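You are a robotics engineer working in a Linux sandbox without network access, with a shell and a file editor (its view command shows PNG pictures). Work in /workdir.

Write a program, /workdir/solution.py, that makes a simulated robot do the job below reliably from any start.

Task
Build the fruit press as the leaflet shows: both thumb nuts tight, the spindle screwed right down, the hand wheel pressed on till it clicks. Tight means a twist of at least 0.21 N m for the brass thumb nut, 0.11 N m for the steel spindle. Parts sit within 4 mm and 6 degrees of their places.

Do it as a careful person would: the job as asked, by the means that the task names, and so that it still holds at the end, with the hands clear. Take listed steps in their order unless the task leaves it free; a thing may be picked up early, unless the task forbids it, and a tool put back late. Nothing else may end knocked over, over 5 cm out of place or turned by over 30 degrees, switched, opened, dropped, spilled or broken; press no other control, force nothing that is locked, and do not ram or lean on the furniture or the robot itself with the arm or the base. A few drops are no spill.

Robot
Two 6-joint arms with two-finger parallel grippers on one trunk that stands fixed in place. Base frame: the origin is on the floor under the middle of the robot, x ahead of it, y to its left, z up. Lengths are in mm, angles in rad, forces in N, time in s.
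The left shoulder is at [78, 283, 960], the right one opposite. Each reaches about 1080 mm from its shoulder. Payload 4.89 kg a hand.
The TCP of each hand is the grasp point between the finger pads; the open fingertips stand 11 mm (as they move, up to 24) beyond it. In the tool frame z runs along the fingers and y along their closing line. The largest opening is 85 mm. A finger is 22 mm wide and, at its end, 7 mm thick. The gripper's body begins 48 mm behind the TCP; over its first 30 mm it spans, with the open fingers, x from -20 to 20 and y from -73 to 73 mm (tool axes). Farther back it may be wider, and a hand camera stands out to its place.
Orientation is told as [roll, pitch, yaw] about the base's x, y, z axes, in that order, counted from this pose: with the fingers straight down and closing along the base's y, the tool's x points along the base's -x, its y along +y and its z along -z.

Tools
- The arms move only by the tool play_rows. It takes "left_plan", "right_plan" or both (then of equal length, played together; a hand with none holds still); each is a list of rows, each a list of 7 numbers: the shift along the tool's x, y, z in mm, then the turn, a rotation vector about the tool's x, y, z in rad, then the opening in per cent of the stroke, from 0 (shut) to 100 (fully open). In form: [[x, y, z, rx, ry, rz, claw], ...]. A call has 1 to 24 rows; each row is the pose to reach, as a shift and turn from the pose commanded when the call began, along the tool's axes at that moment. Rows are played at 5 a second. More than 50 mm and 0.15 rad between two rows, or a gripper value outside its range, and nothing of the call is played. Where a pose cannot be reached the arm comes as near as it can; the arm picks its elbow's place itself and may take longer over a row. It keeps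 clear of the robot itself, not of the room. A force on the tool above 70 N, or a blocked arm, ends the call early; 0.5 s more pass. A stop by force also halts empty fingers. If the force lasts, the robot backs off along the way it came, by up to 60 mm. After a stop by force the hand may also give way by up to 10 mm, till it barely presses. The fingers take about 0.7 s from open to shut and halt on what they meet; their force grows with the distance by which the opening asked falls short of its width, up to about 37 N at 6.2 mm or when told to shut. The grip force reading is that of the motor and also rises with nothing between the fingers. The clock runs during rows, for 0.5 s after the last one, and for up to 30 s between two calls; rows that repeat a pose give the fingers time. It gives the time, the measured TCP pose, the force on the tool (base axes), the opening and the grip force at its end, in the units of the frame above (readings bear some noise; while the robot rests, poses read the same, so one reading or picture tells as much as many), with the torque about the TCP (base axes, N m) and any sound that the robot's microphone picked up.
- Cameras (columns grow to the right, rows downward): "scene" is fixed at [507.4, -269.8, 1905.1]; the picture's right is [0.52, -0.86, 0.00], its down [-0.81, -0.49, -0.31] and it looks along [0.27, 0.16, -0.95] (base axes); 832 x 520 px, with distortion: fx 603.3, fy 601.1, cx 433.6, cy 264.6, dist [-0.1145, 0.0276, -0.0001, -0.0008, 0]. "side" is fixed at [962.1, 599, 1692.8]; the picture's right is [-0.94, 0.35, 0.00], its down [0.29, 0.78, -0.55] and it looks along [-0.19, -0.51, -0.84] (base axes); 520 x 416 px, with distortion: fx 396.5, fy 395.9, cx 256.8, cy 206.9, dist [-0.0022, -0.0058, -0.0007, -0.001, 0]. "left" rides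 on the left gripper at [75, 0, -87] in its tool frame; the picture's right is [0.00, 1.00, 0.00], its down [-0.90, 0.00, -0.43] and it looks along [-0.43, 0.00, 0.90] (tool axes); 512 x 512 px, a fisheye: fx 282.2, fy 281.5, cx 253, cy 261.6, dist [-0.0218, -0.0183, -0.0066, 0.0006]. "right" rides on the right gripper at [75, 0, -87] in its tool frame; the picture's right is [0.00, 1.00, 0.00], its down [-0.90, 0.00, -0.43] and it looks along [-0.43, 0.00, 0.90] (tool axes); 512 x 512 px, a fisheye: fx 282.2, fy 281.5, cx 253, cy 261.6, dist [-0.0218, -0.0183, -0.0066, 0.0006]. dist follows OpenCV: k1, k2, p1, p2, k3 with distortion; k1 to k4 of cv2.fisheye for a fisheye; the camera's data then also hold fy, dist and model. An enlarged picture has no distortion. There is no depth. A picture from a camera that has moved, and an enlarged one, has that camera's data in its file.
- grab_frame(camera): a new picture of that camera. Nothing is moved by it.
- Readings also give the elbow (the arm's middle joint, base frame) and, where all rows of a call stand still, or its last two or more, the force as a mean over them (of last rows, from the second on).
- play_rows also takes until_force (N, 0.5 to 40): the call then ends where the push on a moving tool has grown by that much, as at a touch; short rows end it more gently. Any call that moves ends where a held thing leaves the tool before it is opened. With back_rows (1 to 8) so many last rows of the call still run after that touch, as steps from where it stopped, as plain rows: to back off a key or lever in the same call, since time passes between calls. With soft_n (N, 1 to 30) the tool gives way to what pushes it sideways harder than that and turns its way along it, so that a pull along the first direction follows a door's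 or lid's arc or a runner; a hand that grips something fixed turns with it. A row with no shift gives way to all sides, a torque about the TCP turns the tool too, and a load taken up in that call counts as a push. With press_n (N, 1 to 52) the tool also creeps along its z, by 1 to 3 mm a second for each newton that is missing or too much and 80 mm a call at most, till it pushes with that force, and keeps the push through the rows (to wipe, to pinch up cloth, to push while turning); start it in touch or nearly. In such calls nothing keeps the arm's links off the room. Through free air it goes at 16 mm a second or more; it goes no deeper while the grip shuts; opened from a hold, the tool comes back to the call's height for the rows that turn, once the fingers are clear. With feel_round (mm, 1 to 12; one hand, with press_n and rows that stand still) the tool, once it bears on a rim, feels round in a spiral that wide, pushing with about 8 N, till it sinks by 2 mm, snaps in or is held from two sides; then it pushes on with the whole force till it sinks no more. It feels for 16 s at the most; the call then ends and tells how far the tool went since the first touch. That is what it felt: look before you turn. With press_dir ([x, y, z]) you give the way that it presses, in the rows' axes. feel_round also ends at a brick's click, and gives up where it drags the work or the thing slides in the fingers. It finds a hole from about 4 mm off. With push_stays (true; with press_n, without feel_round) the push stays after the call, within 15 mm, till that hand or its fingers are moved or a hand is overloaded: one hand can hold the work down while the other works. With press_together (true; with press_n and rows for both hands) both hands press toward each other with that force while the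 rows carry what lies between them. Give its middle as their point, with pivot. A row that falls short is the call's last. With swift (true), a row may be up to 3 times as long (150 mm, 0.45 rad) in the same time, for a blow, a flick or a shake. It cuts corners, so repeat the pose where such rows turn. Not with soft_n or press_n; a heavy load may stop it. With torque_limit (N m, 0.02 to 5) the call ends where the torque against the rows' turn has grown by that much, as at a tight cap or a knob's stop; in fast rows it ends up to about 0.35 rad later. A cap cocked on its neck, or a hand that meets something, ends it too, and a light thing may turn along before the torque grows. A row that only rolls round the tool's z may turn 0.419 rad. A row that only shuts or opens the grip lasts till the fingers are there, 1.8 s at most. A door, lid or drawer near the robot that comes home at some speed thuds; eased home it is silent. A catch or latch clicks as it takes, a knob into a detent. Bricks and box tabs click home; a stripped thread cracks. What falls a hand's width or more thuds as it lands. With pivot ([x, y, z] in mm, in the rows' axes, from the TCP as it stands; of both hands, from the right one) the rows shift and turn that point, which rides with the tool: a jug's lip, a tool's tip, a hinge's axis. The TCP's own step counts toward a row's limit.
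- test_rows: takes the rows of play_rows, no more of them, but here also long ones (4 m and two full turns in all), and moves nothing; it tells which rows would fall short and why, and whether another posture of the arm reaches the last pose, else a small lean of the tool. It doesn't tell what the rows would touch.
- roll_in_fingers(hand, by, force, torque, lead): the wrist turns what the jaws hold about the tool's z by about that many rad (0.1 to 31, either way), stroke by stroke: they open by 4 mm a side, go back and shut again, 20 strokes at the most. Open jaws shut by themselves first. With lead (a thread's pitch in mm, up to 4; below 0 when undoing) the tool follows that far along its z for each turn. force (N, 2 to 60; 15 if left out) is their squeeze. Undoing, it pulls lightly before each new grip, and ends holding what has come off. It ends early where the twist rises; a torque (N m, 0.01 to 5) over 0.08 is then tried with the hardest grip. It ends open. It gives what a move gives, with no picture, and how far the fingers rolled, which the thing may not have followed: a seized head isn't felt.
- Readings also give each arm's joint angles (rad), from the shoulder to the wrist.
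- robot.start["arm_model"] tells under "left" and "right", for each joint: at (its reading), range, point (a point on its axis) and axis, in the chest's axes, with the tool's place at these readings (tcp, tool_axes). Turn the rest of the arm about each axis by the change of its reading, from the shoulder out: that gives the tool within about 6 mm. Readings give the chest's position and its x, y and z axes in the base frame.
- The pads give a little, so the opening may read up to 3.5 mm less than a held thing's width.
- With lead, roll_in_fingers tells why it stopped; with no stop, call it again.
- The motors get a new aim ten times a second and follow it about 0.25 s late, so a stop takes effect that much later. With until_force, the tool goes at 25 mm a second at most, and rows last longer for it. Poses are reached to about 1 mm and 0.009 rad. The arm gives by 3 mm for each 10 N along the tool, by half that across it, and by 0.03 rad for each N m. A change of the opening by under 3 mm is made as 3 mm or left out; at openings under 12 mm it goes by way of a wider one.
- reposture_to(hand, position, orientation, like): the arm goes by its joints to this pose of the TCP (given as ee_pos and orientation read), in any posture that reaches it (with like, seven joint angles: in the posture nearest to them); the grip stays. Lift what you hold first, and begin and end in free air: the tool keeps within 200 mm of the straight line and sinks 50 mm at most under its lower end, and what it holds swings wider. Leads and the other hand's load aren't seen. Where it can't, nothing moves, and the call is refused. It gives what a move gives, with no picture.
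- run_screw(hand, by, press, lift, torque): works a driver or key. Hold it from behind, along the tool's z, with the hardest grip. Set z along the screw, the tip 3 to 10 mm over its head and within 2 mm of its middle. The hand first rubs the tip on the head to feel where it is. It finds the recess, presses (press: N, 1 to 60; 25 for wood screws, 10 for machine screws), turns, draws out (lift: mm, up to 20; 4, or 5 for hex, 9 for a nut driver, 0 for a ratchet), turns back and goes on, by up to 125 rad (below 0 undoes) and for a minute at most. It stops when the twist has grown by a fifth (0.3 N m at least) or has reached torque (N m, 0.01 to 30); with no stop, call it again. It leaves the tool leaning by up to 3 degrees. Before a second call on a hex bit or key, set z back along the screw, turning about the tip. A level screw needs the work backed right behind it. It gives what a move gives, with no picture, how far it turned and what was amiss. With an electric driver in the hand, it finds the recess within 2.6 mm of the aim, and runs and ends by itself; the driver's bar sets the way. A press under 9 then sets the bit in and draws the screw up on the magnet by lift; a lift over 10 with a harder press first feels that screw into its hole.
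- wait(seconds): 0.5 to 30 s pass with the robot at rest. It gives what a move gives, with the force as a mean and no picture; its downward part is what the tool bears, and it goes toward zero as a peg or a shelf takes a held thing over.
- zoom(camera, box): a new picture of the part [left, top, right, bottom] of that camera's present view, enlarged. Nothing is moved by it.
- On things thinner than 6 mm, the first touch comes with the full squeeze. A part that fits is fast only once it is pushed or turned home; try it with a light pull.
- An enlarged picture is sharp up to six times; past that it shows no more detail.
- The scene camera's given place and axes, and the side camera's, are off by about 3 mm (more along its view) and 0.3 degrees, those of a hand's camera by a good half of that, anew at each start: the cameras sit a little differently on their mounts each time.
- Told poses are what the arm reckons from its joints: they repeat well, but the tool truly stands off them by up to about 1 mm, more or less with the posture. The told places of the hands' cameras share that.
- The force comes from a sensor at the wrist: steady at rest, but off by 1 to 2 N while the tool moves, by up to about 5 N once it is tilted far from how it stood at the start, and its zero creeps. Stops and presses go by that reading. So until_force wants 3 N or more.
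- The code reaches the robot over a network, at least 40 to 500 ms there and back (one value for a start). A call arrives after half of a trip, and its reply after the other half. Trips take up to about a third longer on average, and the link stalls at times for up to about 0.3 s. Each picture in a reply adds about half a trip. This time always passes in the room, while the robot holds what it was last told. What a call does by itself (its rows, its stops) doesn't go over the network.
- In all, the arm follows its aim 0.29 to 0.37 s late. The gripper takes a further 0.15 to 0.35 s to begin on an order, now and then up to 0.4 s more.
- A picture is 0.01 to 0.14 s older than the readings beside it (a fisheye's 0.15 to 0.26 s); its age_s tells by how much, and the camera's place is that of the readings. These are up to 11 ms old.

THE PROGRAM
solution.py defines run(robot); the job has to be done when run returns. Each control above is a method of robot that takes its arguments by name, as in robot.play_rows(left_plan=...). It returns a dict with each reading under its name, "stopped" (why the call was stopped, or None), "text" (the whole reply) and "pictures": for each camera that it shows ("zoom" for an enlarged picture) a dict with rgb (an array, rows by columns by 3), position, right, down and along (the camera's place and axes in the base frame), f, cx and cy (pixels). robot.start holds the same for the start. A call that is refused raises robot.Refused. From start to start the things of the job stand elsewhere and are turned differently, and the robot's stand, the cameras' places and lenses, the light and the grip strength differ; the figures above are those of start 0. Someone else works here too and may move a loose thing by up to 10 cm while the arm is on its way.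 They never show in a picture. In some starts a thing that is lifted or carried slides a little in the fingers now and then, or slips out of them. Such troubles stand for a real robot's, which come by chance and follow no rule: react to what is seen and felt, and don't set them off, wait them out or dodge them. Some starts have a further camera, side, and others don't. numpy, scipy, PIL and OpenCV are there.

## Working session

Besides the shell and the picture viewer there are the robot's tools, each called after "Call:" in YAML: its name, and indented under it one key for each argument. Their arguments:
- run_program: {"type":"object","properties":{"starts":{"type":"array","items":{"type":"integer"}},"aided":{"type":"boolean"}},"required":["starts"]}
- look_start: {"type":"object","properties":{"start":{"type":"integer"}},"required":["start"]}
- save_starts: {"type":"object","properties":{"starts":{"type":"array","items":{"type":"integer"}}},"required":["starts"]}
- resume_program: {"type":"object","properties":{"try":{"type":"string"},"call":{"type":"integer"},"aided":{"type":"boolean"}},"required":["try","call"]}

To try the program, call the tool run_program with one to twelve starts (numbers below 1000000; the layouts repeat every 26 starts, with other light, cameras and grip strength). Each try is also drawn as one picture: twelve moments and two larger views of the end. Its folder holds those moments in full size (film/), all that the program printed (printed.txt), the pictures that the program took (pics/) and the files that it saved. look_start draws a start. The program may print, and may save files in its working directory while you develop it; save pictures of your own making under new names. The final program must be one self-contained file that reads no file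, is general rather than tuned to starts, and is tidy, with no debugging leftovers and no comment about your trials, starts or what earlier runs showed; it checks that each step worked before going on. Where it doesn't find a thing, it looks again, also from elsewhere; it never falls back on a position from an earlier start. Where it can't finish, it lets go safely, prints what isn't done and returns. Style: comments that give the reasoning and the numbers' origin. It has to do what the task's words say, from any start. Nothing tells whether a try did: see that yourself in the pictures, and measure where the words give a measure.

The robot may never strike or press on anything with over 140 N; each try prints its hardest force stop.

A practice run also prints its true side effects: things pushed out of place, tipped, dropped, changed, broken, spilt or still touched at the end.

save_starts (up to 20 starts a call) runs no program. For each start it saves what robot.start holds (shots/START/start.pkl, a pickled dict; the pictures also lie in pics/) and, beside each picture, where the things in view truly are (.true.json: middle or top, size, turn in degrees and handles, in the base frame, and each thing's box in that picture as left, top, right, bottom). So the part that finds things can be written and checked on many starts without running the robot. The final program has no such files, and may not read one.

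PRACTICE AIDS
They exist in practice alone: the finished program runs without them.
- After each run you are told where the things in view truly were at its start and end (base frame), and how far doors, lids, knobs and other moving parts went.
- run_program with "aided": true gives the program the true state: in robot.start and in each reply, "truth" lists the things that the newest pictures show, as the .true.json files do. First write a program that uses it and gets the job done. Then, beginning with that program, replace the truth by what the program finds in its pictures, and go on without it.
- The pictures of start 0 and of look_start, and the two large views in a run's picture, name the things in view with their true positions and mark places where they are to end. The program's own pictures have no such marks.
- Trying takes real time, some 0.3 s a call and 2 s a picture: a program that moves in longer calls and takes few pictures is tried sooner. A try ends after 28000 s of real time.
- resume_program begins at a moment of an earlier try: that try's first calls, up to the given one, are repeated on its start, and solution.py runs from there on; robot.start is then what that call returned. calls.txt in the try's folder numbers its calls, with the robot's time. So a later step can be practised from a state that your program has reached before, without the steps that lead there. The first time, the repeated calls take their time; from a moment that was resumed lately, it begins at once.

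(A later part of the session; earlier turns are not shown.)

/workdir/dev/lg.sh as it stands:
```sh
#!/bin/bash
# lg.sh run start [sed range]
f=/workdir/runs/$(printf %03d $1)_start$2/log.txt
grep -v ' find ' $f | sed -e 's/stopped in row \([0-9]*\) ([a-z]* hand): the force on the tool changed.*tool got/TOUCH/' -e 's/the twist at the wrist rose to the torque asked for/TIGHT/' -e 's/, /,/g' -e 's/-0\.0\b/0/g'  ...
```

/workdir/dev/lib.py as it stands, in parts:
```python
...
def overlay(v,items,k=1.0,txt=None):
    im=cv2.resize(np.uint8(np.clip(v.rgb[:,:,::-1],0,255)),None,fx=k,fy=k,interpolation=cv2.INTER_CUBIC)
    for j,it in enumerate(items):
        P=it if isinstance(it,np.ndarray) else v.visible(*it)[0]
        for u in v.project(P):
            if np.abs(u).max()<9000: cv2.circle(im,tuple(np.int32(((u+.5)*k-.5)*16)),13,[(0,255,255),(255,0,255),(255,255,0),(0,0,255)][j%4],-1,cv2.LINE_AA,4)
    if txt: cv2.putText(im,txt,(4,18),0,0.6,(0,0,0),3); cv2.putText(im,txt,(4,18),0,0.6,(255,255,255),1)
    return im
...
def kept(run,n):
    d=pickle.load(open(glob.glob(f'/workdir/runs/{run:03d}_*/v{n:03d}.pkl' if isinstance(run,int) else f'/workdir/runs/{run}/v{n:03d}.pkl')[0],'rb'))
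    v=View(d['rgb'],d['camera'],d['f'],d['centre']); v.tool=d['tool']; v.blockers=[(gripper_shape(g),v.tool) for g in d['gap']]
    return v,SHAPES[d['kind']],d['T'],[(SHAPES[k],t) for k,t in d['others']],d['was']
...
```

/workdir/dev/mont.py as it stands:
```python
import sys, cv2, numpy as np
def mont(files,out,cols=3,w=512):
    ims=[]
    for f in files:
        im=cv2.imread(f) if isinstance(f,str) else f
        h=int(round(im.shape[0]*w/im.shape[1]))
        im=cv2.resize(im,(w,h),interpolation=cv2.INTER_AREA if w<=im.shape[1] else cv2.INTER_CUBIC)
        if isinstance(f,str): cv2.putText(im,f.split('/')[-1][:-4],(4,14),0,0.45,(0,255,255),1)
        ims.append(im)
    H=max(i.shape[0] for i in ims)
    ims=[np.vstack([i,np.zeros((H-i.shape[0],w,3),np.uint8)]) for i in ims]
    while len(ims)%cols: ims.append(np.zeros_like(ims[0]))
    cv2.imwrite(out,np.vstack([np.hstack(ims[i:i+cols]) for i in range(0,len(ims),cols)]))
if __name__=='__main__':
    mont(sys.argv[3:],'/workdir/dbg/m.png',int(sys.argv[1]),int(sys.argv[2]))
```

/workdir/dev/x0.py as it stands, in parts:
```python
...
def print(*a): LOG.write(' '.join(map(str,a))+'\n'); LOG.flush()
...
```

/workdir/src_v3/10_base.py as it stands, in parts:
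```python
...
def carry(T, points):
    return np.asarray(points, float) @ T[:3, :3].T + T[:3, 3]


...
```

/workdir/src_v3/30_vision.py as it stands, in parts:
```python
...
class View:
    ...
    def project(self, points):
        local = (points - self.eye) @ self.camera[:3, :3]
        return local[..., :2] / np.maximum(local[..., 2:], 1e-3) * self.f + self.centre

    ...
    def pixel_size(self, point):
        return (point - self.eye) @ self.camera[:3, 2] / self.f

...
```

Call:
run_program:
  starts: [54,57,58,59,60,62,64,65,67,68,70,71]
  aided: true

```text
start 54: the program ran to its end; ended at 1412 s after 350 calls; force stops 0; side effects: none; picture: runs/024_start54/film.png
truly, at the start (base frame, mm): green press pan middle [798.0, -56.0, 839.0], turned -97.0 degrees; slotted basket ring middle [872.0, -257.0, 748.0], turned -84.0 degrees; oak stave middle [706.0, 277.0, 795.0], turned 21.0 degrees; oak stave middle [721.0, 238.0, 795.0], turned 21.0 degrees; oak stave middle [736.0, 199.0, 795.0], turned 21.0 degrees; oak stave middle [751.0, 160.0, 795.0], turned 21.0 degrees; oak stave middle [837.0, 246.0, 795.0], turned 15.0 degrees; oak stave middle [848.0, 205.0, 795.0], turned 15.0 degrees; oak stave middle [858.0, 164.0, 795.0], turned 15.0 degrees; oak stave middle [869.0, 124.0, 795.0], turned 15.0 degrees; steel top hoop middle [853.0, -476.0, 747.0], turned 9.0 degrees; press plate middle [707.0, -236.0, 792.0], turned -91.0 degrees; green cross bar middle [598.0, 77.0, 750.0], turned 88.0 degrees; brass thumb nut middle [623.0, -291.0, 747.0], turned -75.0 degrees; brass thumb nut middle [630.0, -158.0, 747.0], turned -69.0 degrees; steel spindle middle [698.0, -362.0, 779.0], turned -72.0 degrees
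truly, at the end (base frame, mm): green press pan middle [798.0, -56.0, 839.0], turned -97.0 degrees; slotted basket ring middle [810.0, -58.0, 784.0], turned -52.0 degrees; oak stave middle [770.0, -89.0, 826.0], turned -52.0 degrees; oak stave middle [760.0, -52.0, 826.0], turned -97.0 degrees; oak stave middle [816.0, -8.0, 826.0], turned -7.0 degrees; oak stave middle [840.0, -97.0, 826.0], turned 38.0 degrees; oak stave middle [779.0, -18.0, 826.0], turned 39.0 degrees; oak stave middle [849.0, -27.0, 826.0], turned -52.0 degrees; oak stave middle [859.0, -63.0, 826.0], turned 83.0 degrees; oak stave middle [804.0, -107.0, 826.0], turned -7.0 degrees; steel top hoop middle [809.0, -58.0, 870.0], turned 62.0 degrees; press plate middle [810.0, -57.0, 834.0], turned -68.0 degrees; green cross bar middle [809.0, -57.0, 915.0], turned 83.0 degrees; brass thumb nut middle [820.0, 27.0, 930.0], turned -76.0 degrees; brass thumb nut middle [799.0, -142.0, 930.0], turned -101.0 degrees; steel spindle middle [809.0, -57.0, 921.0], turned -30.0 degrees

start 57: the program ran to its end; ended at 1207 s after 354 calls; force stops 0; side effects: none; picture: runs/024_start57/film.png
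truly, at the start (base frame, mm): green press pan middle [719.0, -14.0, 839.0], turned 92.0 degrees; slotted basket ring middle [866.0, -223.0, 748.0], turned -108.0 degrees; oak stave middle [771.0, 321.0, 795.0], turned -3.0 degrees; oak stave middle [769.0, 279.0, 795.0], turned -3.0 degrees; oak stave middle [766.0, 237.0, 795.0], turned -3.0 degrees; oak stave middle [764.0, 195.0, 795.0], turned -3.0 degrees; oak stave middle [868.0, 280.0, 795.0], turned 29.0 degrees; oak stave middle [889.0, 244.0, 795.0], turned 29.0 degrees; oak stave middle [909.0, 207.0, 795.0], turned 29.0 degrees; oak stave middle [930.0, 170.0, 795.0], turned 29.0 degrees; steel top hoop middle [860.0, -394.0, 747.0], turned 21.0 degrees; press plate middle [715.0, -180.0, 792.0], turned -90.0 degrees; green cross bar middle [641.0, 211.0, 750.0], turned 74.0 degrees; brass thumb nut middle [730.0, -267.0, 747.0], turned 151.0 degrees; brass thumb nut middle [632.0, -199.0, 747.0], turned -152.0 degrees; steel spindle middle [711.0, -332.0, 779.0], turned -86.0 degrees
truly, at the end (base frame, mm): green press pan middle [719.0, -14.0, 839.0], turned 92.0 degrees; slotted basket ring middle [708.0, -14.0, 784.0], turned -43.0 degrees; oak stave middle [710.0, -64.0, 826.0], turned 2.0 degrees; oak stave middle [745.0, -48.0, 826.0], turned 47.0 degrees; oak stave middle [759.0, -13.0, 826.0], turned -88.0 degrees; oak stave middle [743.0, 22.0, 826.0], turned -43.0 degrees; oak stave middle [674.0, -50.0, 826.0], turned -43.0 degrees; oak stave middle [659.0, -15.0, 826.0], turned -88.0 degrees; oak stave middle [672.0, 21.0, 826.0], turned 47.0 degrees; oak stave middle [706.0, 36.0, 826.0], turned -179.0 degrees; steel top hoop middle [708.0, -14.0, 870.0], turned 68.0 degrees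; press plate middle [709.0, -13.0, 834.0], turned -103.0 degrees; green cross bar middle [708.0, -14.0, 915.0], turned 92.0 degrees; brass thumb nut middle [705.0, 71.0, 930.0], turned 98.0 degrees; brass thumb nut middle [711.0, -99.0, 930.0], turned -175.0 degrees; steel spindle middle [708.0, -14.0, 921.0], turned -66.0 degrees

start 58: the program ran to its end; ended at 1162 s after 363 calls; force stops 0; side effects: none; picture: runs/024_start58/film.png
truly, at the start (base frame, mm): green press pan middle [796.0, -140.0, 839.0], turned -88.0 degrees; slotted basket ring middle [877.0, -394.0, 748.0], turned -3.0 degrees; oak stave middle [759.0, 147.0, 795.0], turned 2.0 degrees; oak stave middle [761.0, 105.0, 795.0], turned 2.0 degrees; oak stave middle [762.0, 63.0, 795.0], turned 2.0 degrees; oak stave middle [764.0, 21.0, 795.0], turned 2.0 degrees; oak stave middle [873.0, 164.0, 795.0], turned 4.0 degrees; oak stave middle [875.0, 122.0, 795.0], turned 4.0 degrees; oak stave middle [878.0, 80.0, 795.0], turned 4.0 degrees; oak stave middle [881.0, 38.0, 795.0], turned 4.0 degrees; steel top hoop middle [848.0, -590.0, 747.0], turned -171.0 degrees; press plate middle [730.0, -320.0, 792.0], turned -65.0 degrees; green cross bar middle [686.0, 140.0, 750.0], turned 86.0 degrees; brass thumb nut middle [631.0, -413.0, 747.0], turned -102.0 degrees; brass thumb nut middle [638.0, -256.0, 747.0], turned 27.0 degrees; steel spindle middle [779.0, -471.0, 753.0], turned 168.0 degrees
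truly, at the end (base frame, mm): green press pan middle [796.0, -140.0, 839.0], turned -88.0 degrees; slotted basket ring middle [808.0, -139.0, 784.0], turned 92.0 degrees; oak stave middle [773.0, -175.0, 826.0], turned 137.0 degrees; oak stave middle [758.0, -140.0, 826.0], turned 92.0 degrees; oak stave middle [806.0, -89.0, 826.0], turned 2.0 degrees; oak stave middle [845.0, -173.0, 826.0], turned 47.0 degrees; oak stave middle [772.0, -105.0, 826.0], turned 47.0 degrees; oak stave middle [842.0, -102.0, 826.0], turned -43.0 degrees; oak stave middle [858.0, -138.0, 826.0], turned 92.0 degrees; oak stave middle [809.0, -189.0, 826.0], turned -178.0 degrees; steel top hoop middle [808.0, -139.0, 870.0], turned -94.0 degrees; press plate middle [807.0, -139.0, 834.0], turned -48.0 degrees; green cross bar middle [808.0, -139.0, 915.0], turned 92.0 degrees; brass thumb nut middle [804.0, -54.0, 930.0], turned -97.0 degrees; brass thumb nut middle [810.0, -224.0, 930.0], turned 11.0 degrees; steel spindle middle [724.0, -435.0, 807.0], turned 17.0 degrees
Taking stock: the right arm was stopped on its way: stopped in row 5 (right hand): the held thing left the tool; the commanded pose is now the measured one.
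Taking stock: the spindle does not lie where it seemed to.
Taking stock: the block does not show where it should be.
Taking stock: the block does not show where it should be.
Taking stock: the block does not show where it should be.
Taking stock: the block does not show where it should be.
Taking stock: the block does not show where it should be.
Not finished: the block does not show where it should be. Still to fit: spindle, wheel.
The hands are not yet clear: the block does not show where it should be.
The hands are not yet clear: the block does not show where it should be.

start 59: the program ran to its end; ended at 1469 s after 445 calls; force stops 0; side effects: none; picture: runs/024_start59/film.png
truly, at the start (base frame, mm): green press pan middle [805.0, -99.0, 839.0], turned -99.0 degrees; slotted basket ring middle [869.0, -304.0, 748.0], turned -175.0 degrees; oak stave middle [710.0, 186.0, 795.0], turned -27.0 degrees; oak stave middle [691.0, 148.0, 795.0], turned -27.0 degrees; oak stave middle [673.0, 111.0, 795.0], turned -27.0 degrees; oak stave middle [654.0, 73.0, 795.0], turned -27.0 degrees; oak stave middle [845.0, 188.0, 795.0], turned 0.0 degrees; oak stave middle [845.0, 146.0, 795.0], turned 0.0 degrees; oak stave middle [845.0, 104.0, 795.0], turned 0.0 degrees; oak stave middle [845.0, 62.0, 795.0], turned 0.0 degrees; steel top hoop middle [848.0, -592.0, 747.0], turned 32.0 degrees; press plate middle [724.0, -301.0, 792.0], turned -96.0 degrees; green cross bar middle [868.0, 285.0, 750.0], turned 25.0 degrees; brass thumb nut middle [633.0, -292.0, 747.0], turned 38.0 degrees; brass thumb nut middle [621.0, -218.0, 747.0], turned -178.0 degrees; steel spindle middle [833.0, -448.0, 753.0], turned -19.0 degrees
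truly, at the end (base frame, mm): green press pan middle [766.0, -97.0, 839.0], turned -97.0 degrees; slotted basket ring middle [777.0, -99.0, 784.0], turned -97.0 degrees; oak stave middle [783.0, -50.0, 826.0], turned -7.0 degrees; oak stave middle [746.0, -59.0, 826.0], turned 38.0 degrees; oak stave middle [727.0, -93.0, 826.0], turned -97.0 degrees; oak stave middle [738.0, -130.0, 826.0], turned -52.0 degrees; oak stave middle [771.0, -149.0, 826.0], turned -7.0 degrees; oak stave middle [816.0, -68.0, 826.0], turned -52.0 degrees; oak stave middle [808.0, -138.0, 826.0], turned -142.0 degrees; oak stave middle [826.0, -105.0, 826.0], turned -97.0 degrees; steel top hoop middle [777.0, -100.0, 870.0], turned 100.0 degrees; press plate middle [776.0, -100.0, 834.0], turned -88.0 degrees; green cross bar middle [777.0, -100.0, 915.0], turned -98.0 degrees; brass thumb nut middle [788.0, -15.0, 930.0], turned 40.0 degrees; brass thumb nut middle [765.0, -183.0, 930.0], turned 149.0 degrees; steel spindle middle [777.0, -100.0, 921.0], turned 1.0 degrees
Taking stock: the right arm was stopped on its way: stopped in row 4 (right hand): the held thing left the tool; the commanded pose is now the measured one.
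Taking stock: the right arm was stopped on its way: stopped in row 5 (right hand): the held thing left the tool; the commanded pose is now the measured one.

start 60: the program ran to its end; ended at 1548 s after 501 calls; force stops 0; side effects: none; picture: runs/024_start60/film.png
truly, at the start (base frame, mm): green press pan middle [830.0, -107.0, 839.0], turned -92.0 degrees; slotted basket ring middle [914.0, -329.0, 748.0], turned 81.0 degrees; oak stave middle [804.0, 207.0, 795.0], turned 6.0 degrees; oak stave middle [808.0, 165.0, 795.0], turned 6.0 degrees; oak stave middle [812.0, 123.0, 795.0], turned 6.0 degrees; oak stave middle [816.0, 81.0, 795.0], turned 6.0 degrees; oak stave middle [924.0, 184.0, 795.0], turned 21.0 degrees; oak stave middle [940.0, 145.0, 795.0], turned 21.0 degrees; oak stave middle [955.0, 106.0, 795.0], turned 21.0 degrees; oak stave middle [970.0, 67.0, 795.0], turned 21.0 degrees; steel top hoop middle [936.0, -572.0, 747.0], turned -121.0 degrees; press plate middle [693.0, -275.0, 792.0], turned -87.0 degrees; green cross bar middle [710.0, 191.0, 750.0], turned 81.0 degrees; brass thumb nut middle [673.0, -399.0, 747.0], turned 123.0 degrees; brass thumb nut middle [656.0, -82.0, 747.0], turned 86.0 degrees; steel spindle middle [777.0, -309.0, 753.0], turned 88.0 degrees
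truly, at the end (base frame, mm): green press pan middle [801.0, -138.0, 839.0], turned -99.0 degrees; slotted basket ring middle [812.0, -140.0, 784.0], turned 126.0 degrees; oak stave middle [773.0, -170.0, 826.0], turned -54.0 degrees; oak stave middle [763.0, -132.0, 826.0], turned 81.0 degrees; oak stave middle [862.0, -147.0, 826.0], turned 81.0 degrees; oak stave middle [842.0, -180.0, 826.0], turned 36.0 degrees; oak stave middle [783.0, -100.0, 826.0], turned 36.0 degrees; oak stave middle [853.0, -110.0, 826.0], turned -53.0 degrees; oak stave middle [820.0, -90.0, 826.0], turned -9.0 degrees; oak stave middle [804.0, -189.0, 826.0], turned -9.0 degrees; steel top hoop middle [813.0, -141.0, 870.0], turned -11.0 degrees; press plate middle [813.0, -140.0, 834.0], turned -80.0 degrees; green cross bar middle [813.0, -139.0, 915.0], turned 81.0 degrees; brass thumb nut middle [798.0, -224.0, 930.0], turned 115.0 degrees; brass thumb nut middle [826.0, -56.0, 930.0], turned 80.0 degrees; steel spindle middle [813.0, -139.0, 921.0], turned 179.0 degrees
Taking stock: the fingers shut to 0 mm on the hoop.
Taking stock: the spindle does not lie where it seemed to.
Taking stock: the spindle does not lie where it seemed to.
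Taking stock: the spindle does not lie where it seemed to.
Taking stock: the spindle does not lie where it seemed to.

start 62: the program ran to its end; ended at 1205 s after 355 calls; force stops 0; side effects: none; picture: runs/024_start62/film.png
truly, at the start (base frame, mm): green press pan middle [845.0, -4.0, 839.0], turned -88.0 degrees; slotted basket ring middle [927.0, -190.0, 748.0], turned -88.0 degrees; oak stave middle [801.0, 282.0, 795.0], turned -1.0 degrees; oak stave middle [801.0, 240.0, 795.0], turned -1.0 degrees; oak stave middle [800.0, 198.0, 795.0], turned -1.0 degrees; oak stave middle [800.0, 156.0, 795.0], turned -1.0 degrees; oak stave middle [920.0, 324.0, 795.0], turned -9.0 degrees; oak stave middle [913.0, 283.0, 795.0], turned -9.0 degrees; oak stave middle [906.0, 241.0, 795.0], turned -9.0 degrees; oak stave middle [899.0, 200.0, 795.0], turned -9.0 degrees; steel top hoop middle [908.0, -433.0, 747.0], turned -169.0 degrees; press plate middle [790.0, -176.0, 792.0], turned -86.0 degrees; green cross bar middle [707.0, 256.0, 750.0], turned 109.0 degrees; brass thumb nut middle [683.0, -196.0, 747.0], turned 121.0 degrees; brass thumb nut middle [677.0, -116.0, 747.0], turned -49.0 degrees; steel spindle middle [814.0, -287.0, 779.0], turned -73.0 degrees
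truly, at the end (base frame, mm): green press pan middle [758.0, -5.0, 839.0], turned -88.0 degrees; slotted basket ring middle [769.0, -5.0, 784.0], turned -43.0 degrees; oak stave middle [767.0, 45.0, 826.0], turned 3.0 degrees; oak stave middle [732.0, 29.0, 826.0], turned 47.0 degrees; oak stave middle [719.0, -7.0, 826.0], turned -88.0 degrees; oak stave middle [735.0, -42.0, 826.0], turned -42.0 degrees; oak stave middle [771.0, -55.0, 826.0], turned -178.0 degrees; oak stave middle [806.0, -39.0, 826.0], turned 48.0 degrees; oak stave middle [819.0, -3.0, 826.0], turned -88.0 degrees; oak stave middle [803.0, 31.0, 826.0], turned -43.0 degrees; steel top hoop middle [768.0, -5.0, 870.0], turned -121.0 degrees; press plate middle [768.0, -5.0, 834.0], turned -84.0 degrees; green cross bar middle [769.0, -5.0, 915.0], turned 91.0 degrees; brass thumb nut middle [772.0, -89.0, 930.0], turned 95.0 degrees; brass thumb nut middle [766.0, 81.0, 930.0], turned -117.0 degrees; steel spindle middle [769.0, -5.0, 921.0], turned -52.0 degrees

start 64: the program ran to its end; ended at 1312 s after 370 calls; force stops 0; side effects: none; picture: runs/024_start64/film.png
truly, at the start (base frame, mm): green press pan middle [854.0, -14.0, 839.0], turned -88.0 degrees; slotted basket ring middle [892.0, -215.0, 748.0], turned -81.0 degrees; oak stave middle [779.0, 298.0, 795.0], turned -8.0 degrees; oak stave middle [773.0, 256.0, 795.0], turned -8.0 degrees; oak stave middle [767.0, 215.0, 795.0], turned -8.0 degrees; oak stave middle [761.0, 173.0, 795.0], turned -8.0 degrees; oak stave middle [882.0, 278.0, 795.0], turned 33.0 degrees; oak stave middle [905.0, 243.0, 795.0], turned 33.0 degrees; oak stave middle [928.0, 208.0, 795.0], turned 33.0 degrees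; oak stave middle [951.0, 173.0, 795.0], turned 33.0 degrees; steel top hoop middle [903.0, -486.0, 747.0], turned 95.0 degrees; press plate middle [760.0, -197.0, 792.0], turned -92.0 degrees; green cross bar middle [673.0, 222.0, 750.0], turned -83.0 degrees; brass thumb nut middle [670.0, -318.0, 747.0], turned -13.0 degrees; brass thumb nut middle [679.0, -264.0, 747.0], turned 44.0 degrees; steel spindle middle [766.0, -299.0, 779.0], turned -87.0 degrees
truly, at the end (base frame, mm): green press pan middle [739.0, -14.0, 839.0], turned -88.0 degrees; slotted basket ring middle [750.0, -14.0, 784.0], turned 3.0 degrees; oak stave middle [747.0, 35.0, 826.0], turned 3.0 degrees; oak stave middle [713.0, 19.0, 826.0], turned -132.0 degrees; oak stave middle [701.0, -17.0, 826.0], turned -87.0 degrees; oak stave middle [718.0, -52.0, 826.0], turned -41.0 degrees; oak stave middle [783.0, 24.0, 826.0], turned -42.0 degrees; oak stave middle [801.0, -10.0, 826.0], turned -87.0 degrees; oak stave middle [788.0, -48.0, 826.0], turned -131.0 degrees; oak stave middle [754.0, -64.0, 826.0], turned 4.0 degrees; steel top hoop middle [751.0, -14.0, 870.0], turned 144.0 degrees; press plate middle [751.0, -14.0, 834.0], turned -89.0 degrees; green cross bar middle [751.0, -14.0, 915.0], turned -88.0 degrees; brass thumb nut middle [746.0, 71.0, 930.0], turned 0.0 degrees; brass thumb nut middle [754.0, -99.0, 930.0], turned 37.0 degrees; steel spindle middle [751.0, -14.0, 921.0], turned -68.0 degrees

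start 65: the program ran to its end; ended at 1443 s after 365 calls; force stops 0; side effects: none; picture: runs/024_start65/film.png
truly, at the start (base frame, mm): green press pan middle [794.0, 43.0, 839.0], turned -90.0 degrees; slotted basket ring middle [863.0, -176.0, 748.0], turned -71.0 degrees; oak stave middle [748.0, 348.0, 795.0], turned 4.0 degrees; oak stave middle [751.0, 307.0, 795.0], turned 4.0 degrees; oak stave middle [754.0, 265.0, 795.0], turned 4.0 degrees; oak stave middle [758.0, 223.0, 795.0], turned 4.0 degrees; oak stave middle [840.0, 321.0, 795.0], turned 7.0 degrees; oak stave middle [845.0, 279.0, 795.0], turned 7.0 degrees; oak stave middle [850.0, 237.0, 795.0], turned 7.0 degrees; oak stave middle [855.0, 196.0, 795.0], turned 7.0 degrees; steel top hoop middle [872.0, -352.0, 747.0], turned -111.0 degrees; press plate middle [638.0, -164.0, 792.0], turned 173.0 degrees; green cross bar middle [655.0, 277.0, 750.0], turned -81.0 degrees; brass thumb nut middle [719.0, -150.0, 747.0], turned -10.0 degrees; brass thumb nut middle [633.0, -78.0, 747.0], turned 54.0 degrees; steel spindle middle [726.0, -243.0, 779.0], turned -95.0 degrees
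truly, at the end (base frame, mm): green press pan middle [739.0, 29.0, 839.0], turned -92.0 degrees; slotted basket ring middle [751.0, 28.0, 784.0], turned -2.0 degrees; oak stave middle [714.0, -6.0, 826.0], turned -47.0 degrees; oak stave middle [700.0, 29.0, 826.0], turned -92.0 degrees; oak stave middle [716.0, 65.0, 826.0], turned 43.0 degrees; oak stave middle [752.0, 78.0, 826.0], turned -1.0 degrees; oak stave middle [787.0, 63.0, 826.0], turned -47.0 degrees; oak stave middle [801.0, 27.0, 826.0], turned -92.0 degrees; oak stave middle [785.0, -8.0, 826.0], turned 43.0 degrees; oak stave middle [749.0, -22.0, 826.0], turned -1.0 degrees; steel top hoop middle [750.0, 28.0, 870.0], turned -67.0 degrees; press plate middle [749.0, 28.0, 834.0], turned -174.0 degrees; green cross bar middle [751.0, 28.0, 915.0], turned -92.0 degrees; brass thumb nut middle [748.0, -56.0, 930.0], turned -37.0 degrees; brass thumb nut middle [753.0, 114.0, 930.0], turned 20.0 degrees; steel spindle middle [751.0, 28.0, 921.0], turned -70.0 degrees

start 67: the program ran to its end; ended at 414 s after 196 calls; force stops 0; side effects: none; picture: runs/024_start67/film.png
truly, at the start (base frame, mm): green press pan middle [1064.0, 63.0, 839.0], turned 92.0 degrees; slotted basket ring middle [964.0, -204.0, 748.0], turned -87.0 degrees; oak stave middle [744.0, 206.0, 795.0], turned -1.0 degrees; oak stave middle [743.0, 164.0, 795.0], turned -1.0 degrees; oak stave middle [743.0, 122.0, 795.0], turned -1.0 degrees; oak stave middle [742.0, 80.0, 795.0], turned -1.0 degrees; oak stave middle [950.0, 357.0, 795.0], turned -7.0 degrees; oak stave middle [945.0, 315.0, 795.0], turned -7.0 degrees; oak stave middle [940.0, 273.0, 795.0], turned -7.0 degrees; oak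 stave middle [935.0, 232.0, 795.0], turned -7.0 degrees; steel top hoop middle [928.0, -348.0, 747.0], turned -179.0 degrees; press plate middle [817.0, -54.0, 792.0], turned -102.0 degrees; green cross bar middle [907.0, 67.0, 750.0], turned 87.0 degrees; brass thumb nut middle [719.0, -306.0, 747.0], turned -30.0 degrees; brass thumb nut middle [725.0, -154.0, 747.0], turned 130.0 degrees; steel spindle middle [808.0, -164.0, 753.0], turned -108.0 degrees
truly, at the end (base frame, mm): green press pan middle [1024.0, 64.0, 839.0], turned 92.0 degrees; slotted basket ring middle [964.0, -204.0, 748.0], turned -87.0 degrees; oak stave middle [744.0, 206.0, 795.0], turned -1.0 degrees; oak stave middle [743.0, 164.0, 795.0], turned -1.0 degrees; oak stave middle [743.0, 122.0, 795.0], turned -1.0 degrees; oak stave middle [742.0, 80.0, 795.0], turned -1.0 degrees; oak stave middle [950.0, 357.0, 795.0], turned -7.0 degrees; oak stave middle [945.0, 315.0, 795.0], turned -7.0 degrees; oak stave middle [940.0, 273.0, 795.0], turned -7.0 degrees; oak stave middle [935.0, 232.0, 795.0], turned -7.0 degrees; steel top hoop middle [928.0, -348.0, 747.0], turned -179.0 degrees; press plate middle [858.0, -480.0, 792.0], turned -132.0 degrees; green cross bar middle [841.0, 219.0, 750.0], turned -90.0 degrees; brass thumb nut middle [719.0, -306.0, 747.0], turned -30.0 degrees; brass thumb nut middle [725.0, -154.0, 747.0], turned 130.0 degrees; steel spindle middle [864.0, -111.0, 753.0], turned -136.0 degrees
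Taking stock: the spindle does not show where it should be.
Taking stock: no hand can get at the spindle.
Taking stock: no hand can get at the spindle.
Taking stock: no hand can get at the spindle.
Taking stock: no hand can get at the spindle.
Taking stock: no hand can get at the spindle.
Taking stock: no hand can get at the spindle.
Not finished: no hand can get at the spindle. Still to fit: ring, stave, stave, stave, stave, stave, stave, stave, stave, hoop, plate, bar, nut, nut, spindle, wheel.

start 68: the program ran to its end; ended at 1461 s after 377 calls; force stops 0; side effects: none; picture: runs/024_start68/film.png
truly, at the start (base frame, mm): green press pan middle [806.0, 50.0, 839.0], turned 175.0 degrees; slotted basket ring middle [874.0, -197.0, 748.0], turned 175.0 degrees; oak stave middle [731.0, 365.0, 795.0], turned -3.0 degrees; oak stave middle [729.0, 323.0, 795.0], turned -3.0 degrees; oak stave middle [727.0, 281.0, 795.0], turned -3.0 degrees; oak stave middle [725.0, 239.0, 795.0], turned -3.0 degrees; oak stave middle [811.0, 359.0, 795.0], turned 10.0 degrees; oak stave middle [818.0, 318.0, 795.0], turned 10.0 degrees; oak stave middle [825.0, 277.0, 795.0], turned 10.0 degrees; oak stave middle [832.0, 235.0, 795.0], turned 10.0 degrees; steel top hoop middle [840.0, -366.0, 747.0], turned -148.0 degrees; press plate middle [722.0, -139.0, 792.0], turned -79.0 degrees; green cross bar middle [934.0, 306.0, 750.0], turned -77.0 degrees; brass thumb nut middle [633.0, -67.0, 747.0], turned 128.0 degrees; brass thumb nut middle [652.0, 40.0, 747.0], turned -13.0 degrees; steel spindle middle [672.0, -236.0, 779.0], turned -68.0 degrees
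truly, at the end (base frame, mm): green press pan middle [753.0, -47.0, 839.0], turned 174.0 degrees; slotted basket ring middle [751.0, -58.0, 784.0], turned 174.0 degrees; oak stave middle [801.0, -63.0, 826.0], turned -96.0 degrees; oak stave middle [790.0, -26.0, 826.0], turned -51.0 degrees; oak stave middle [756.0, -8.0, 826.0], turned -6.0 degrees; oak stave middle [719.0, -19.0, 826.0], turned 39.0 degrees; oak stave middle [783.0, -96.0, 826.0], turned 39.0 degrees; oak stave middle [747.0, -108.0, 826.0], turned -6.0 degrees; oak stave middle [713.0, -90.0, 826.0], turned -51.0 degrees; oak stave middle [701.0, -53.0, 826.0], turned 85.0 degrees; steel top hoop middle [750.0, -58.0, 870.0], turned -110.0 degrees; press plate middle [750.0, -58.0, 834.0], turned -70.0 degrees; green cross bar middle [752.0, -58.0, 915.0], turned -6.0 degrees; brass thumb nut middle [836.0, -67.0, 930.0], turned 98.0 degrees; brass thumb nut middle [667.0, -48.0, 930.0], turned -19.0 degrees; steel spindle middle [752.0, -58.0, 921.0], turned -47.0 degrees

start 70: the program ran to its end; ended at 1445 s after 406 calls; force stops 0; side effects: none; picture: runs/024_start70/film.png
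truly, at the start (base frame, mm): green press pan middle [827.0, -39.0, 839.0], turned -94.0 degrees; slotted basket ring middle [834.0, -288.0, 748.0], turned -83.0 degrees; oak stave middle [768.0, 260.0, 795.0], turned 1.0 degrees; oak stave middle [769.0, 218.0, 795.0], turned 1.0 degrees; oak stave middle [770.0, 176.0, 795.0], turned 1.0 degrees; oak stave middle [771.0, 134.0, 795.0], turned 1.0 degrees; oak stave middle [889.0, 254.0, 795.0], turned 10.0 degrees; oak stave middle [897.0, 212.0, 795.0], turned 10.0 degrees; oak stave middle [905.0, 171.0, 795.0], turned 10.0 degrees; oak stave middle [912.0, 130.0, 795.0], turned 10.0 degrees; steel top hoop middle [800.0, -510.0, 747.0], turned -1.0 degrees; press plate middle [705.0, -210.0, 792.0], turned -90.0 degrees; green cross bar middle [715.0, 342.0, 750.0], turned -179.0 degrees; brass thumb nut middle [607.0, -161.0, 747.0], turned 150.0 degrees; brass thumb nut middle [661.0, 46.0, 747.0], turned -5.0 degrees; steel spindle middle [722.0, -305.0, 779.0], turned -94.0 degrees
truly, at the end (base frame, mm): green press pan middle [786.0, -51.0, 839.0], turned -91.0 degrees; slotted basket ring middle [797.0, -51.0, 784.0], turned 0.0 degrees; oak stave middle [761.0, -87.0, 826.0], turned -45.0 degrees; oak stave middle [748.0, -51.0, 826.0], turned -90.0 degrees; oak stave middle [798.0, -1.0, 826.0], turned -1.0 degrees; oak stave middle [832.0, -87.0, 826.0], turned 44.0 degrees; oak stave middle [763.0, -16.0, 826.0], turned 45.0 degrees; oak stave middle [832.0, -16.0, 826.0], turned -45.0 degrees; oak stave middle [848.0, -51.0, 826.0], turned -90.0 degrees; oak stave middle [797.0, -102.0, 826.0], turned 0.0 degrees; steel top hoop middle [797.0, -51.0, 870.0], turned 59.0 degrees; press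 plate middle [797.0, -51.0, 834.0], turned -76.0 degrees; green cross bar middle [798.0, -51.0, 915.0], turned -91.0 degrees; brass thumb nut middle [799.0, 34.0, 930.0], turned 153.0 degrees; brass thumb nut middle [795.0, -136.0, 930.0], turned -32.0 degrees; steel spindle middle [798.0, -51.0, 921.0], turned -69.0 degrees
Taking stock: the stave sits 4.4 mm off its place.

start 71: the program ran to its end; ended at 1172 s after 394 calls; force stops 0; side effects: none; picture: runs/024_start71/film.png
truly, at the start (base frame, mm): green press pan middle [777.0, -105.0, 839.0], turned -93.0 degrees; slotted basket ring middle [854.0, -312.0, 748.0], turned -157.0 degrees; oak stave middle [745.0, 203.0, 795.0], turned 2.0 degrees; oak stave middle [746.0, 161.0, 795.0], turned 2.0 degrees; oak stave middle [747.0, 119.0, 795.0], turned 2.0 degrees; oak stave middle [749.0, 77.0, 795.0], turned 2.0 degrees; oak stave middle [879.0, 205.0, 795.0], turned 24.0 degrees; oak stave middle [896.0, 167.0, 795.0], turned 24.0 degrees; oak stave middle [913.0, 128.0, 795.0], turned 24.0 degrees; oak stave middle [930.0, 90.0, 795.0], turned 24.0 degrees; steel top hoop middle [897.0, -485.0, 747.0], turned 179.0 degrees; press plate middle [706.0, -278.0, 792.0], turned -90.0 degrees; green cross bar middle [665.0, 150.0, 750.0], turned -99.0 degrees; brass thumb nut middle [621.0, -429.0, 747.0], turned 161.0 degrees; brass thumb nut middle [657.0, -368.0, 747.0], turned -49.0 degrees; steel spindle middle [756.0, -447.0, 753.0], turned -84.0 degrees
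truly, at the end (base frame, mm): green press pan middle [777.0, -105.0, 839.0], turned -93.0 degrees; slotted basket ring middle [788.0, -105.0, 784.0], turned -92.0 degrees; oak stave middle [752.0, -140.0, 826.0], turned -47.0 degrees; oak stave middle [738.0, -104.0, 826.0], turned -92.0 degrees; oak stave middle [789.0, -55.0, 826.0], turned -2.0 degrees; oak stave middle [822.0, -141.0, 826.0], turned 43.0 degrees; oak stave middle [753.0, -69.0, 826.0], turned 44.0 degrees; oak stave middle [824.0, -71.0, 826.0], turned -47.0 degrees; oak stave middle [838.0, -106.0, 826.0], turned -91.0 degrees; oak stave middle [786.0, -155.0, 826.0], turned -2.0 degrees; steel top hoop middle [786.0, -105.0, 870.0], turned -137.0 degrees; press plate middle [788.0, -106.0, 834.0], turned -76.0 degrees; green cross bar middle [788.0, -105.0, 915.0], turned -93.0 degrees; brass thumb nut middle [791.0, -20.0, 930.0], turned 176.0 degrees; brass thumb nut middle [784.0, -190.0, 930.0], turned -67.0 degrees; steel spindle middle [756.0, -447.0, 753.0], turned -84.0 degrees
Taking stock: the spindle does not lie where it seemed to.
Taking stock: the spindle does not lie where it seemed to.
Taking stock: the spindle does not lie where it seemed to.
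Taking stock: the spindle does not lie where it seemed to.
Taking stock: the spindle does not lie where it seemed to.
Taking stock: the spindle does not lie where it seemed to.
Taking stock: the spindle does not lie where it seemed to.
Not finished: the spindle does not lie where it seemed to. Still to fit: spindle, wheel.
```

```bash
cd /workdir; for s in 71 60; do echo == $s; grep -E "spindle" runs/024_start$s/log.txt | sed -e 's/, /,/g' | cut -c1-150 | head -24; done
```

```text
== 71
#12 spindle in block 0.16
#12 find spindle [785.0,-435.8,752.9,124.7,5.4,-124.7] 0.45
#322 see 77 spindle 0.42 [721.7,-450.2,752.9,-5.8,89.9,5.8] d [-65.7,-11.0,0.0,-0.0,0.0,-177.6]  TILT90
#322 TROUBLE the spindle does not lie where it seemed to
#330 scene spindle 0.45 [787.3,-439.4,752.9,124.8,5.3,-124.8]
#330 scene spindle 0.21 [720.5,-390.7,746.0,0.0,0.0,0.0]
#330 find spindle [783.6,-451.0,744.1,-109.1,5.7,137.1] 0.44
#332 see 85 spindle 0.39 [783.2,-443.9,744.1,109.7,4.6,-137.9] d [-4.2,-4.6,-8.8,-1.1,13.0,-0.2] ERR[-5,0,-1] TILT90
#332 TROUBLE the spindle does not lie where it seemed to
#340 scene spindle 0.46 [787.5,-439.4,752.9,124.8,5.3,-124.8]
#340 scene spindle 0.21 [720.4,-390.8,746.0,0.0,0.0,0.0]
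#340 find spindle [787.5,-439.3,752.9,124.7,5.4,-124.7] 0.43
#342 see 93 spindle 0.38 [787.1,-433.0,752.9,121.1,12.5,-121.1] d [-0.2,6.2,0.0,-0.0,-0.0,6.8] ERR[-1,7,0] TILT90
#342 TROUBLE the spindle does not lie where it seemed to
#350 scene spindle 0.45 [787.3,-439.4,752.9,124.8,5.3,-124.8]
#350 scene spindle 0.26 [726.1,-378.8,746.0,0.0,0.0,0.0]
#350 find spindle [787.4,-439.3,752.9,124.7,5.4,-124.7] 0.43
#352 see 101 spindle 0.39 [721.5,-449.1,752.9,-3.5,90.0,3.5] d [-65.9,-9.8,0.0,0.0,0.0,179.5]  TILT90
#352 TROUBLE the spindle does not lie where it seemed to
#360 scene spindle 0.45 [787.4,-439.4,752.9,124.8,5.3,-124.8]
#360 scene spindle 0.21 [720.1,-390.8,746.0,0.0,0.0,0.0]
#360 find spindle [783.7,-451.2,744.1,-108.9,6.1,136.8] 0.45
#362 see 109 spindle 0.42 [722.3,-449.7,752.9,-5.6,89.9,5.6] d [-61.4,1.5,8.8,-19.0,-0.1,-165.4]  TILT90
#362 TROUBLE the spindle does not lie where it seemed to
== 60
#15 spindle in block 0.17
#15 find spindle [748.5,-303.3,744.1,-1.8,77.0,2.3] 0.52
#261 scene spindle 0.53 [743.7,-305.8,744.1,-1.8,77.0,2.2]
#383 see 102 spindle 0.37 [745.1,-305.7,744.1,-1.1,77.0,1.4] d [-3.3,0.2,0.0,0.0,-0.0,-1.1] ERR[0,4,-1] TILT90
#383 TROUBLE the spindle does not lie where it seemed to
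#394 scene spindle 0.53 [744.1,-305.9,744.1,-1.9,77.0,2.3]
#394 scene spindle 0.22 [777.8,-389.0,746.0,0.0,0.0,-0.0]
#394 find spindle [743.9,-305.8,744.1,-1.6,77.0,2.0] 0.55
#396 see 110 spindle 0.32 [745.0,-305.4,744.1,-0.3,77.0,0.4] d [1.1,0.3,0.0,-0.0,-0.0,-1.9] ERR[0,4,-1] TILT90
#396 TROUBLE the spindle does not lie where it seemed to
#407 scene spindle 0.56 [743.7,-305.9,744.1,-1.8,77.0,2.2]
#407 scene spindle 0.22 [778.1,-389.1,746.0,0.0,0.0,-0.0]
#407 find spindle [743.9,-305.9,744.1,-1.7,77.0,2.2] 0.55
#409 see 118 spindle 0.36 [745.0,-304.9,744.1,3.9,76.9,-4.9] d [1.1,0.8,0.0,-0.0,-0.0,-8.2]  TILT90
#409 TROUBLE the spindle does not lie where it seemed to
#420 scene spindle 0.55 [743.6,-305.8,744.1,-1.6,77.0,2.0]
#420 scene spindle 0.21 [778.1,-389.1,746.0,0.0,0.0,-0.0]
#420 find spindle [743.7,-305.7,744.1,-1.3,77.0,1.6] 0.55
#422 see 126 spindle 0.34 [745.0,-305.7,744.1,-1.1,77.0,1.3] d [1.3,-0.0,0.0,0.0,0.0,-0.4] ERR[0,4,-1] TILT90
#422 TROUBLE the spindle does not lie where it seemed to
#433 scene spindle 0.55 [743.8,-305.8,744.1,-1.5,77.0,1.8]
#433 scene spindle 0.21 [778.1,-389.0,746.0,0.0,0.0,-0.0]
#433 find spindle [744.0,-303.2,752.9,1.8,90.0,-1.8] 0.54
#435 see 134 spindle 0.46 [745.0,-305.4,752.9,4.2,89.9,-4.2] d [1.3,0.3,8.8,0.4,13.0,-7.3]  TILT90
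```

```bash
cd /workdir && python3 - <<'EOF'
exec(open('/workdir/dev/lib.py').read())
ims=[]
for run,n in (('024_start71',77),('024_start71',93),('024_start60',102),('024_start60',134)):
    v,sh,T,oth,was=kept(run,n)
    print(v.pixel_size(T[:3,3]),v.rgb.shape)
    c=v.project(carry(T,33*Z)).astype(int)
    for items in ([],[(sh,T,oth)]):
        im=overlay(v,items,1.0)
        x,y=np.clip(c-170,0,512-340)
        ims.append(im[y:y+340,x:x+340])
cv2.imwrite('dbg/m.png',np.vstack([np.hstack(ims[0::2]),np.hstack(ims[1::2])]))
EOF
```

```text
0.2844844426518094 (512, 512, 3)
0.3196295940049826 (512, 512, 3)
0.2883250515433221 (512, 512, 3)
0.28679536523331445 (512, 512, 3)
```

View /workdir/dbg/m.png

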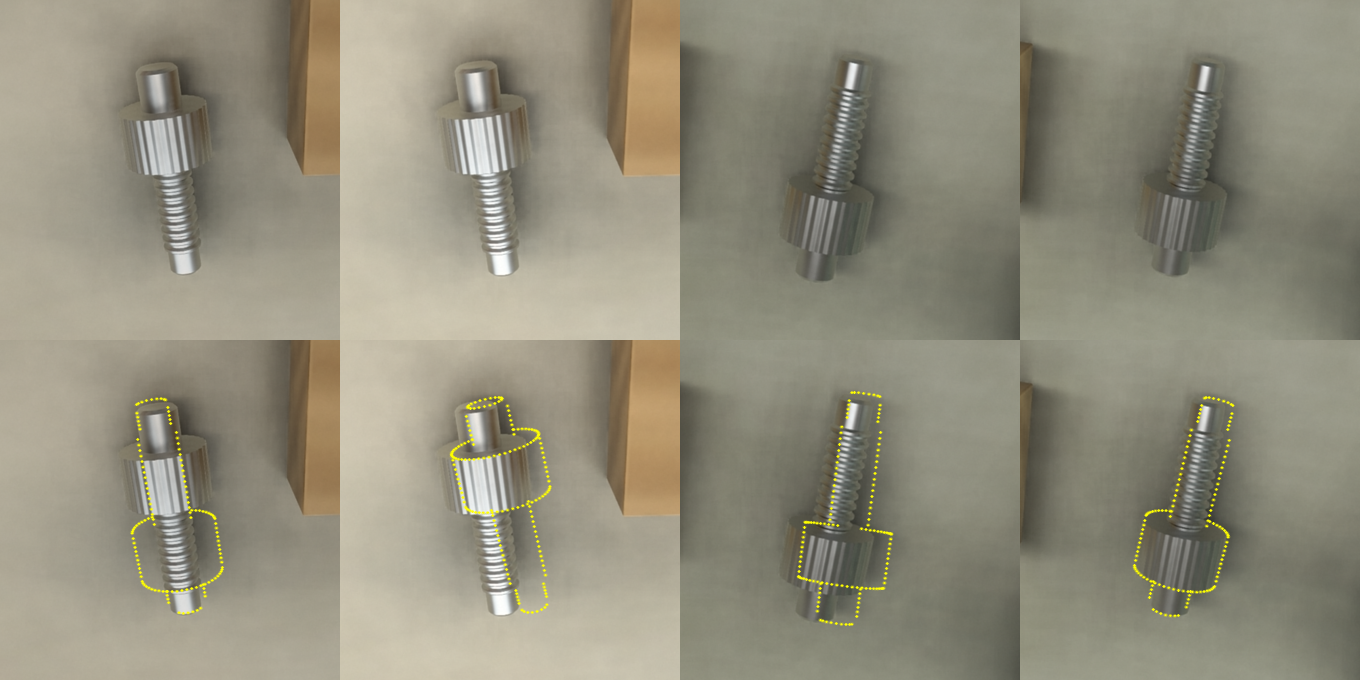

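```bash
cd /workdir && ls runs/024_start71/pics | head -16 | tr '\n' ' '; cat runs/024_start71/pics/$(ls runs/024_start71/pics | grep json | sed -n 8p) | head -c 600; echo; echo == 58; dev/lg.sh 24 58 | sed -n '/#.* see .* spindle/,$p' | grep -v -E "scene (pan|rack|bar|wheel|plate|nut|hoop)" | cut -c1-150 | head -40; echo == 67;  dev/lg.sh 24 67 | grep -v -E "scene (pan|rack|bar|wheel|plate|nut|hoop|ring|block)" | cut -c1-170 | head -48
```

```text
000_left.json 000_left.png 000_right.json 000_right.png 000_scene.json 000_scene.png 000_side.json 000_side.png 002_zoom.json 002_zoom.png 003_zoom.json 003_zoom.png 006_zoom.json 006_zoom.png 007_zoom.json 007_zoom.png {"position": [264.1, -558.8, 1136.6], "right": [-0.0034, 1.0, 0.001], "down": [0.9005, 0.0027, 0.4349], "along": [0.4349, 0.0023, -0.9005], "f": 735.1, "cx": 668.4, "cy": -45.6, "age_s": 0.161}
== 58
#295 see 71 spindle 0.56 [781.5,-438.7,752.9,77.6,63.5,-77.6] d [1.9,0.2,0,0,0,-1.4] ERR[-4,0,0] TILT90
#295 cost 40.00
#295 cost 2.31
#295 PLAN aside spindle right 0.52 26 [723.7,-436.6,746,0,0,-14.5]
#298 see 72 spindle 0.73 [786.2,-440.8,752.9,78.3,63,-78.3] d [4.7,-2.1,0,0,0,-0.9]  TILT90
#301 gripped 25.60 [-0.7,-0.9,2.7]
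#303 TROUBLE the right arm was stopped on its way: stopped in row 5 (right hand): the held thing left the tool; the commanded pose is now the measured
#313 scene block 0.56 [719.2,-426.4,740,0,0,3]
#313 scene spindle 0.00 [786.6,-440.8,752.9,78.3,63,-78.3]
#313 scene spindle 0.24 [727.6,-443.4,746,0,0,-14.5]
#313 scene spindle 0.25 [727.5,-443.5,746,0,0,0.5]
#313 lost []
#315 see 81 spindle 0.39 [763.2,-620.3,752.9,125,4.8,-125] d [0.5,6.2,0,0,0,5.6] ERR[-1,5,0] TILT90
#315 TROUBLE the spindle does not lie where it seemed to
#323 scene block 0.56 [719.1,-426.5,740,0,0,3]
#323 scene spindle 0.49 [762.9,-629.7,752.9,-126.7,1.2,126.7]
#323 scene spindle 0.21 [727.5,-442.8,746,0,0,-14.5]
#323 scene spindle 0.26 [723.5,-444.6,746,0,0,0.5]
#323 lost []
#325 see 90 spindle 0.43 [763.2,-621.3,752.9,125.6,3.6,-125.6] d [0.4,5.2,0,0,0,4.4] ERR[-1,5,0] TILT90
#325 cost 40.00
#325 cost 3.35
#325 PLAN aside spindle right -0.79 26 [723.7,-436.6,746,0,0,-44.5]
#328 see 91 spindle 0.80 [762.1,-630.1,752.9,-1.1,-90,-1.1] d [-1.1,-8.9,0,0,0,-4.6]  TILT90
#331 gripped 25.60 [1.7,0.4,0.7]
#336 see 92 spindle 0.91 [722.9,-435.7,787.9,0,0.1,-44.5] d [-0.5,0.7,-0.8,0.3,0.1,-0.1] 
#337 see 93 block 0.21 [721.3,-429.3,740,0,0,2.9] d [-2.4,7.4,0,0,0,2.4] 
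#337 TROUBLE the block does not show where it should be
#339 see 94 spindle 0.93 [723.9,-436.4,788.3,0,-0.1,-44.6] d [0.1,0,-0.3,-0.1,-0.1,-0.1] 
#340 see 95 block 0.25 [721.2,-428.7,740,0,0,3.7] d [-2.5,8,0,0,0,3.2] 
#340 TROUBLE the block does not show where it should be
#342 see 96 spindle 0.92 [723.4,-437,789.3,0,-0.1,-44.5] d [0,0,-0.3,0,0,0.1] 
#343 see 97 block 0.22 [721.3,-428.8,740,0,0,3.7] d [-2.4,7.8,0,0,0,3.2] 
#343 TROUBLE the block does not show where it should be
#345 see 98 spindle 0.93 [724.4,-436.7,788.7,0,0,-44.6] d [0,0,0.1,0,0,-0.1] 
#346 see 99 block 0.26 [720.8,-429.4,740,0,0,4.4] d [-2.9,7.2,0,0,0,4] 
#346 TROUBLE the block does not show where it should be
#348 see 100 spindle 0.93 [723.1,-436.9,789.4,0,-0.1,-44.4] d [0,0,-0.1,0,0,0.2] 
#349 see 101 block 0.23 [721.2,-429.1,740,0,0,3] d [-2.5,7.5,0,0,0,2.5] 
#349 TROUBLE the block does not show where it should be
== 67
#15 spindle in block 0.15
#18 see 1 pan 0.66 [1053,63.4,740.2,0,0,90.5] d [-3.9,2.4,0.2,0,0,-1.1] 
#18 PULL 304.59 ([[-45,0],[-240,-135]],['bar'],'left',29)
#18 cost 7.88
#18 PLAN aside bar left -0.26 28 [840,220.9,740,0,0,-90.1]
#21 see 2 bar 0.76 [907.5,66.9,740.7,0,0,87.7] d [0.6,-0.5,0.7,0,0,0.2] 
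#24 gripped 28.00 [0.2,0.8,0.3]
#29 see 3 bar 0.78 [839.4,221,756.4,0.2,0.3,-89.9] d [0.1,-0.2,0,0.1,0,0] 
#31 lowered None -0.02 [0.3,-0.4,2.5] 28.00
#35 see 4 bar 0.83 [841.4,220.5,740.3,-0.2,0.1,-90.3] d [1.3,-0.4,0.3,0,0.2,-0.2] 
#38 see 5 pan 0.63 [1053.2,63.4,740,0,0,91.1] d [0.1,0,0,0,0,0.5] 
#41 pulled None [-56.4,1.5,10.2] [23.4,-0.2,12.2]
#45 see 6 pan 0.71 [1012.1,64.5,740,0,0,92] d [3.8,1.1,0,0,0,1] 
#45 PULL 233.88 ([[-195,-120]],['plate','spindle'],'right',29)
#45 cost 0.09
#45 PLAN aside plate right 0.00 18 [858.9,-479.1,740,0,0,-15.1]
#49 see 7 plate 0.71 [816.6,-53.3,740,0,0,15] d [0.4,-0.3,0,0,0,0] 
#52 gripped 17.90 [0.3,-0.4,-0.5]
#56 see 8 plate 0.78 [857.4,-479,755.8,0.1,0.4,-15.1] d [-0.6,0.1,0,0,0.2,0.1] 
#58 lowered None 0.25 [-0.3,-1.5,2.6] 17.90
#62 see 9 plate 0.78 [858.6,-479.5,740,0.1,0.1,-15.1] d [-0.3,-0.3,0,0.2,0,0] 
#64 see 10 spindle 0.51 [839.6,-174,752.9,-117.5,18.7,117.5] d [-0.3,-3.9,0,0,0,-0.1]  TILT90
#64 cost 3.47
#64 PLAN aside spindle right -0.79 26 [824.2,-234.9,746,0,0,-75.1]
#67 see 11 spindle 0.10 [848.6,-187.8,752.9,-21.5,-88.1,-21.5] d [9,-13.8,0,0,0,-9.4] ERR[-45,-62,0] TILT90
#67 TROUBLE the spindle does not show where it should be
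#79 scene spindle 0.01 [839.4,-174.5,752.9,-14.2,-89.2,-14.2]
#79 scene spindle 0.16 [825.4,-238.4,746,0,0,-0.1]
#79 lost []
#82 see 25 pan 0.71 [1012.1,64.4,740.1,0,0,92.1] d [0,-0.2,0.1,0,0,0] 
#82 PULL 236.99 ([[-195,-120]],['spindle'],'right',29)
#86 see 26 spindle 0.58 [841,-87.1,752.9,35.4,84.8,-35.4] d [-4.9,-0.8,8.8,-89.1,100.6,-14.9]  TILT90
#86 cost 40.00
#86 TROUBLE no hand can get at the spindle
#97 scene spindle 0.36 [842.9,-84.8,752.9,37.1,84.3,-37.1]
#97 scene spindle 0.16 [825.4,-238.4,746,0,0,-0.1]
#97 lost []
#100 see 40 pan 0.74 [1012.3,64.4,740.1,0,0,92] d [0.1,0.1,0.1,0,0,0] 
#100 PULL 237.10 ([[-195,-120]],['spindle'],'right',29)
#104 see 41 spindle 0.56 [841.1,-87.2,752.9,35.9,84.7,-35.9] d [-5,-1,8.8,9.4,9,0.6]  TILT90
#104 cost 40.00
#104 TROUBLE no hand can get at the spindle
#115 scene spindle 0.38 [843,-84.8,752.9,37.2,84.3,-37.2]
#115 scene spindle 0.15 [826.1,-238.3,746,0,0,-0.1]
#115 lost []
#118 see 55 pan 0.73 [1012.1,64.3,740,0,0,92.1] d [-0.2,-0.1,0,0,0,0] 
#118 PULL 236.98 ([[-195,-120]],['spindle'],'right',29)
#122 see 56 spindle 0.58 [841.3,-86.9,752.9,35.7,84.8,-35.7] d [-5.1,-0.9,8.8,9.4,8.9,1.6]  TILT90
```

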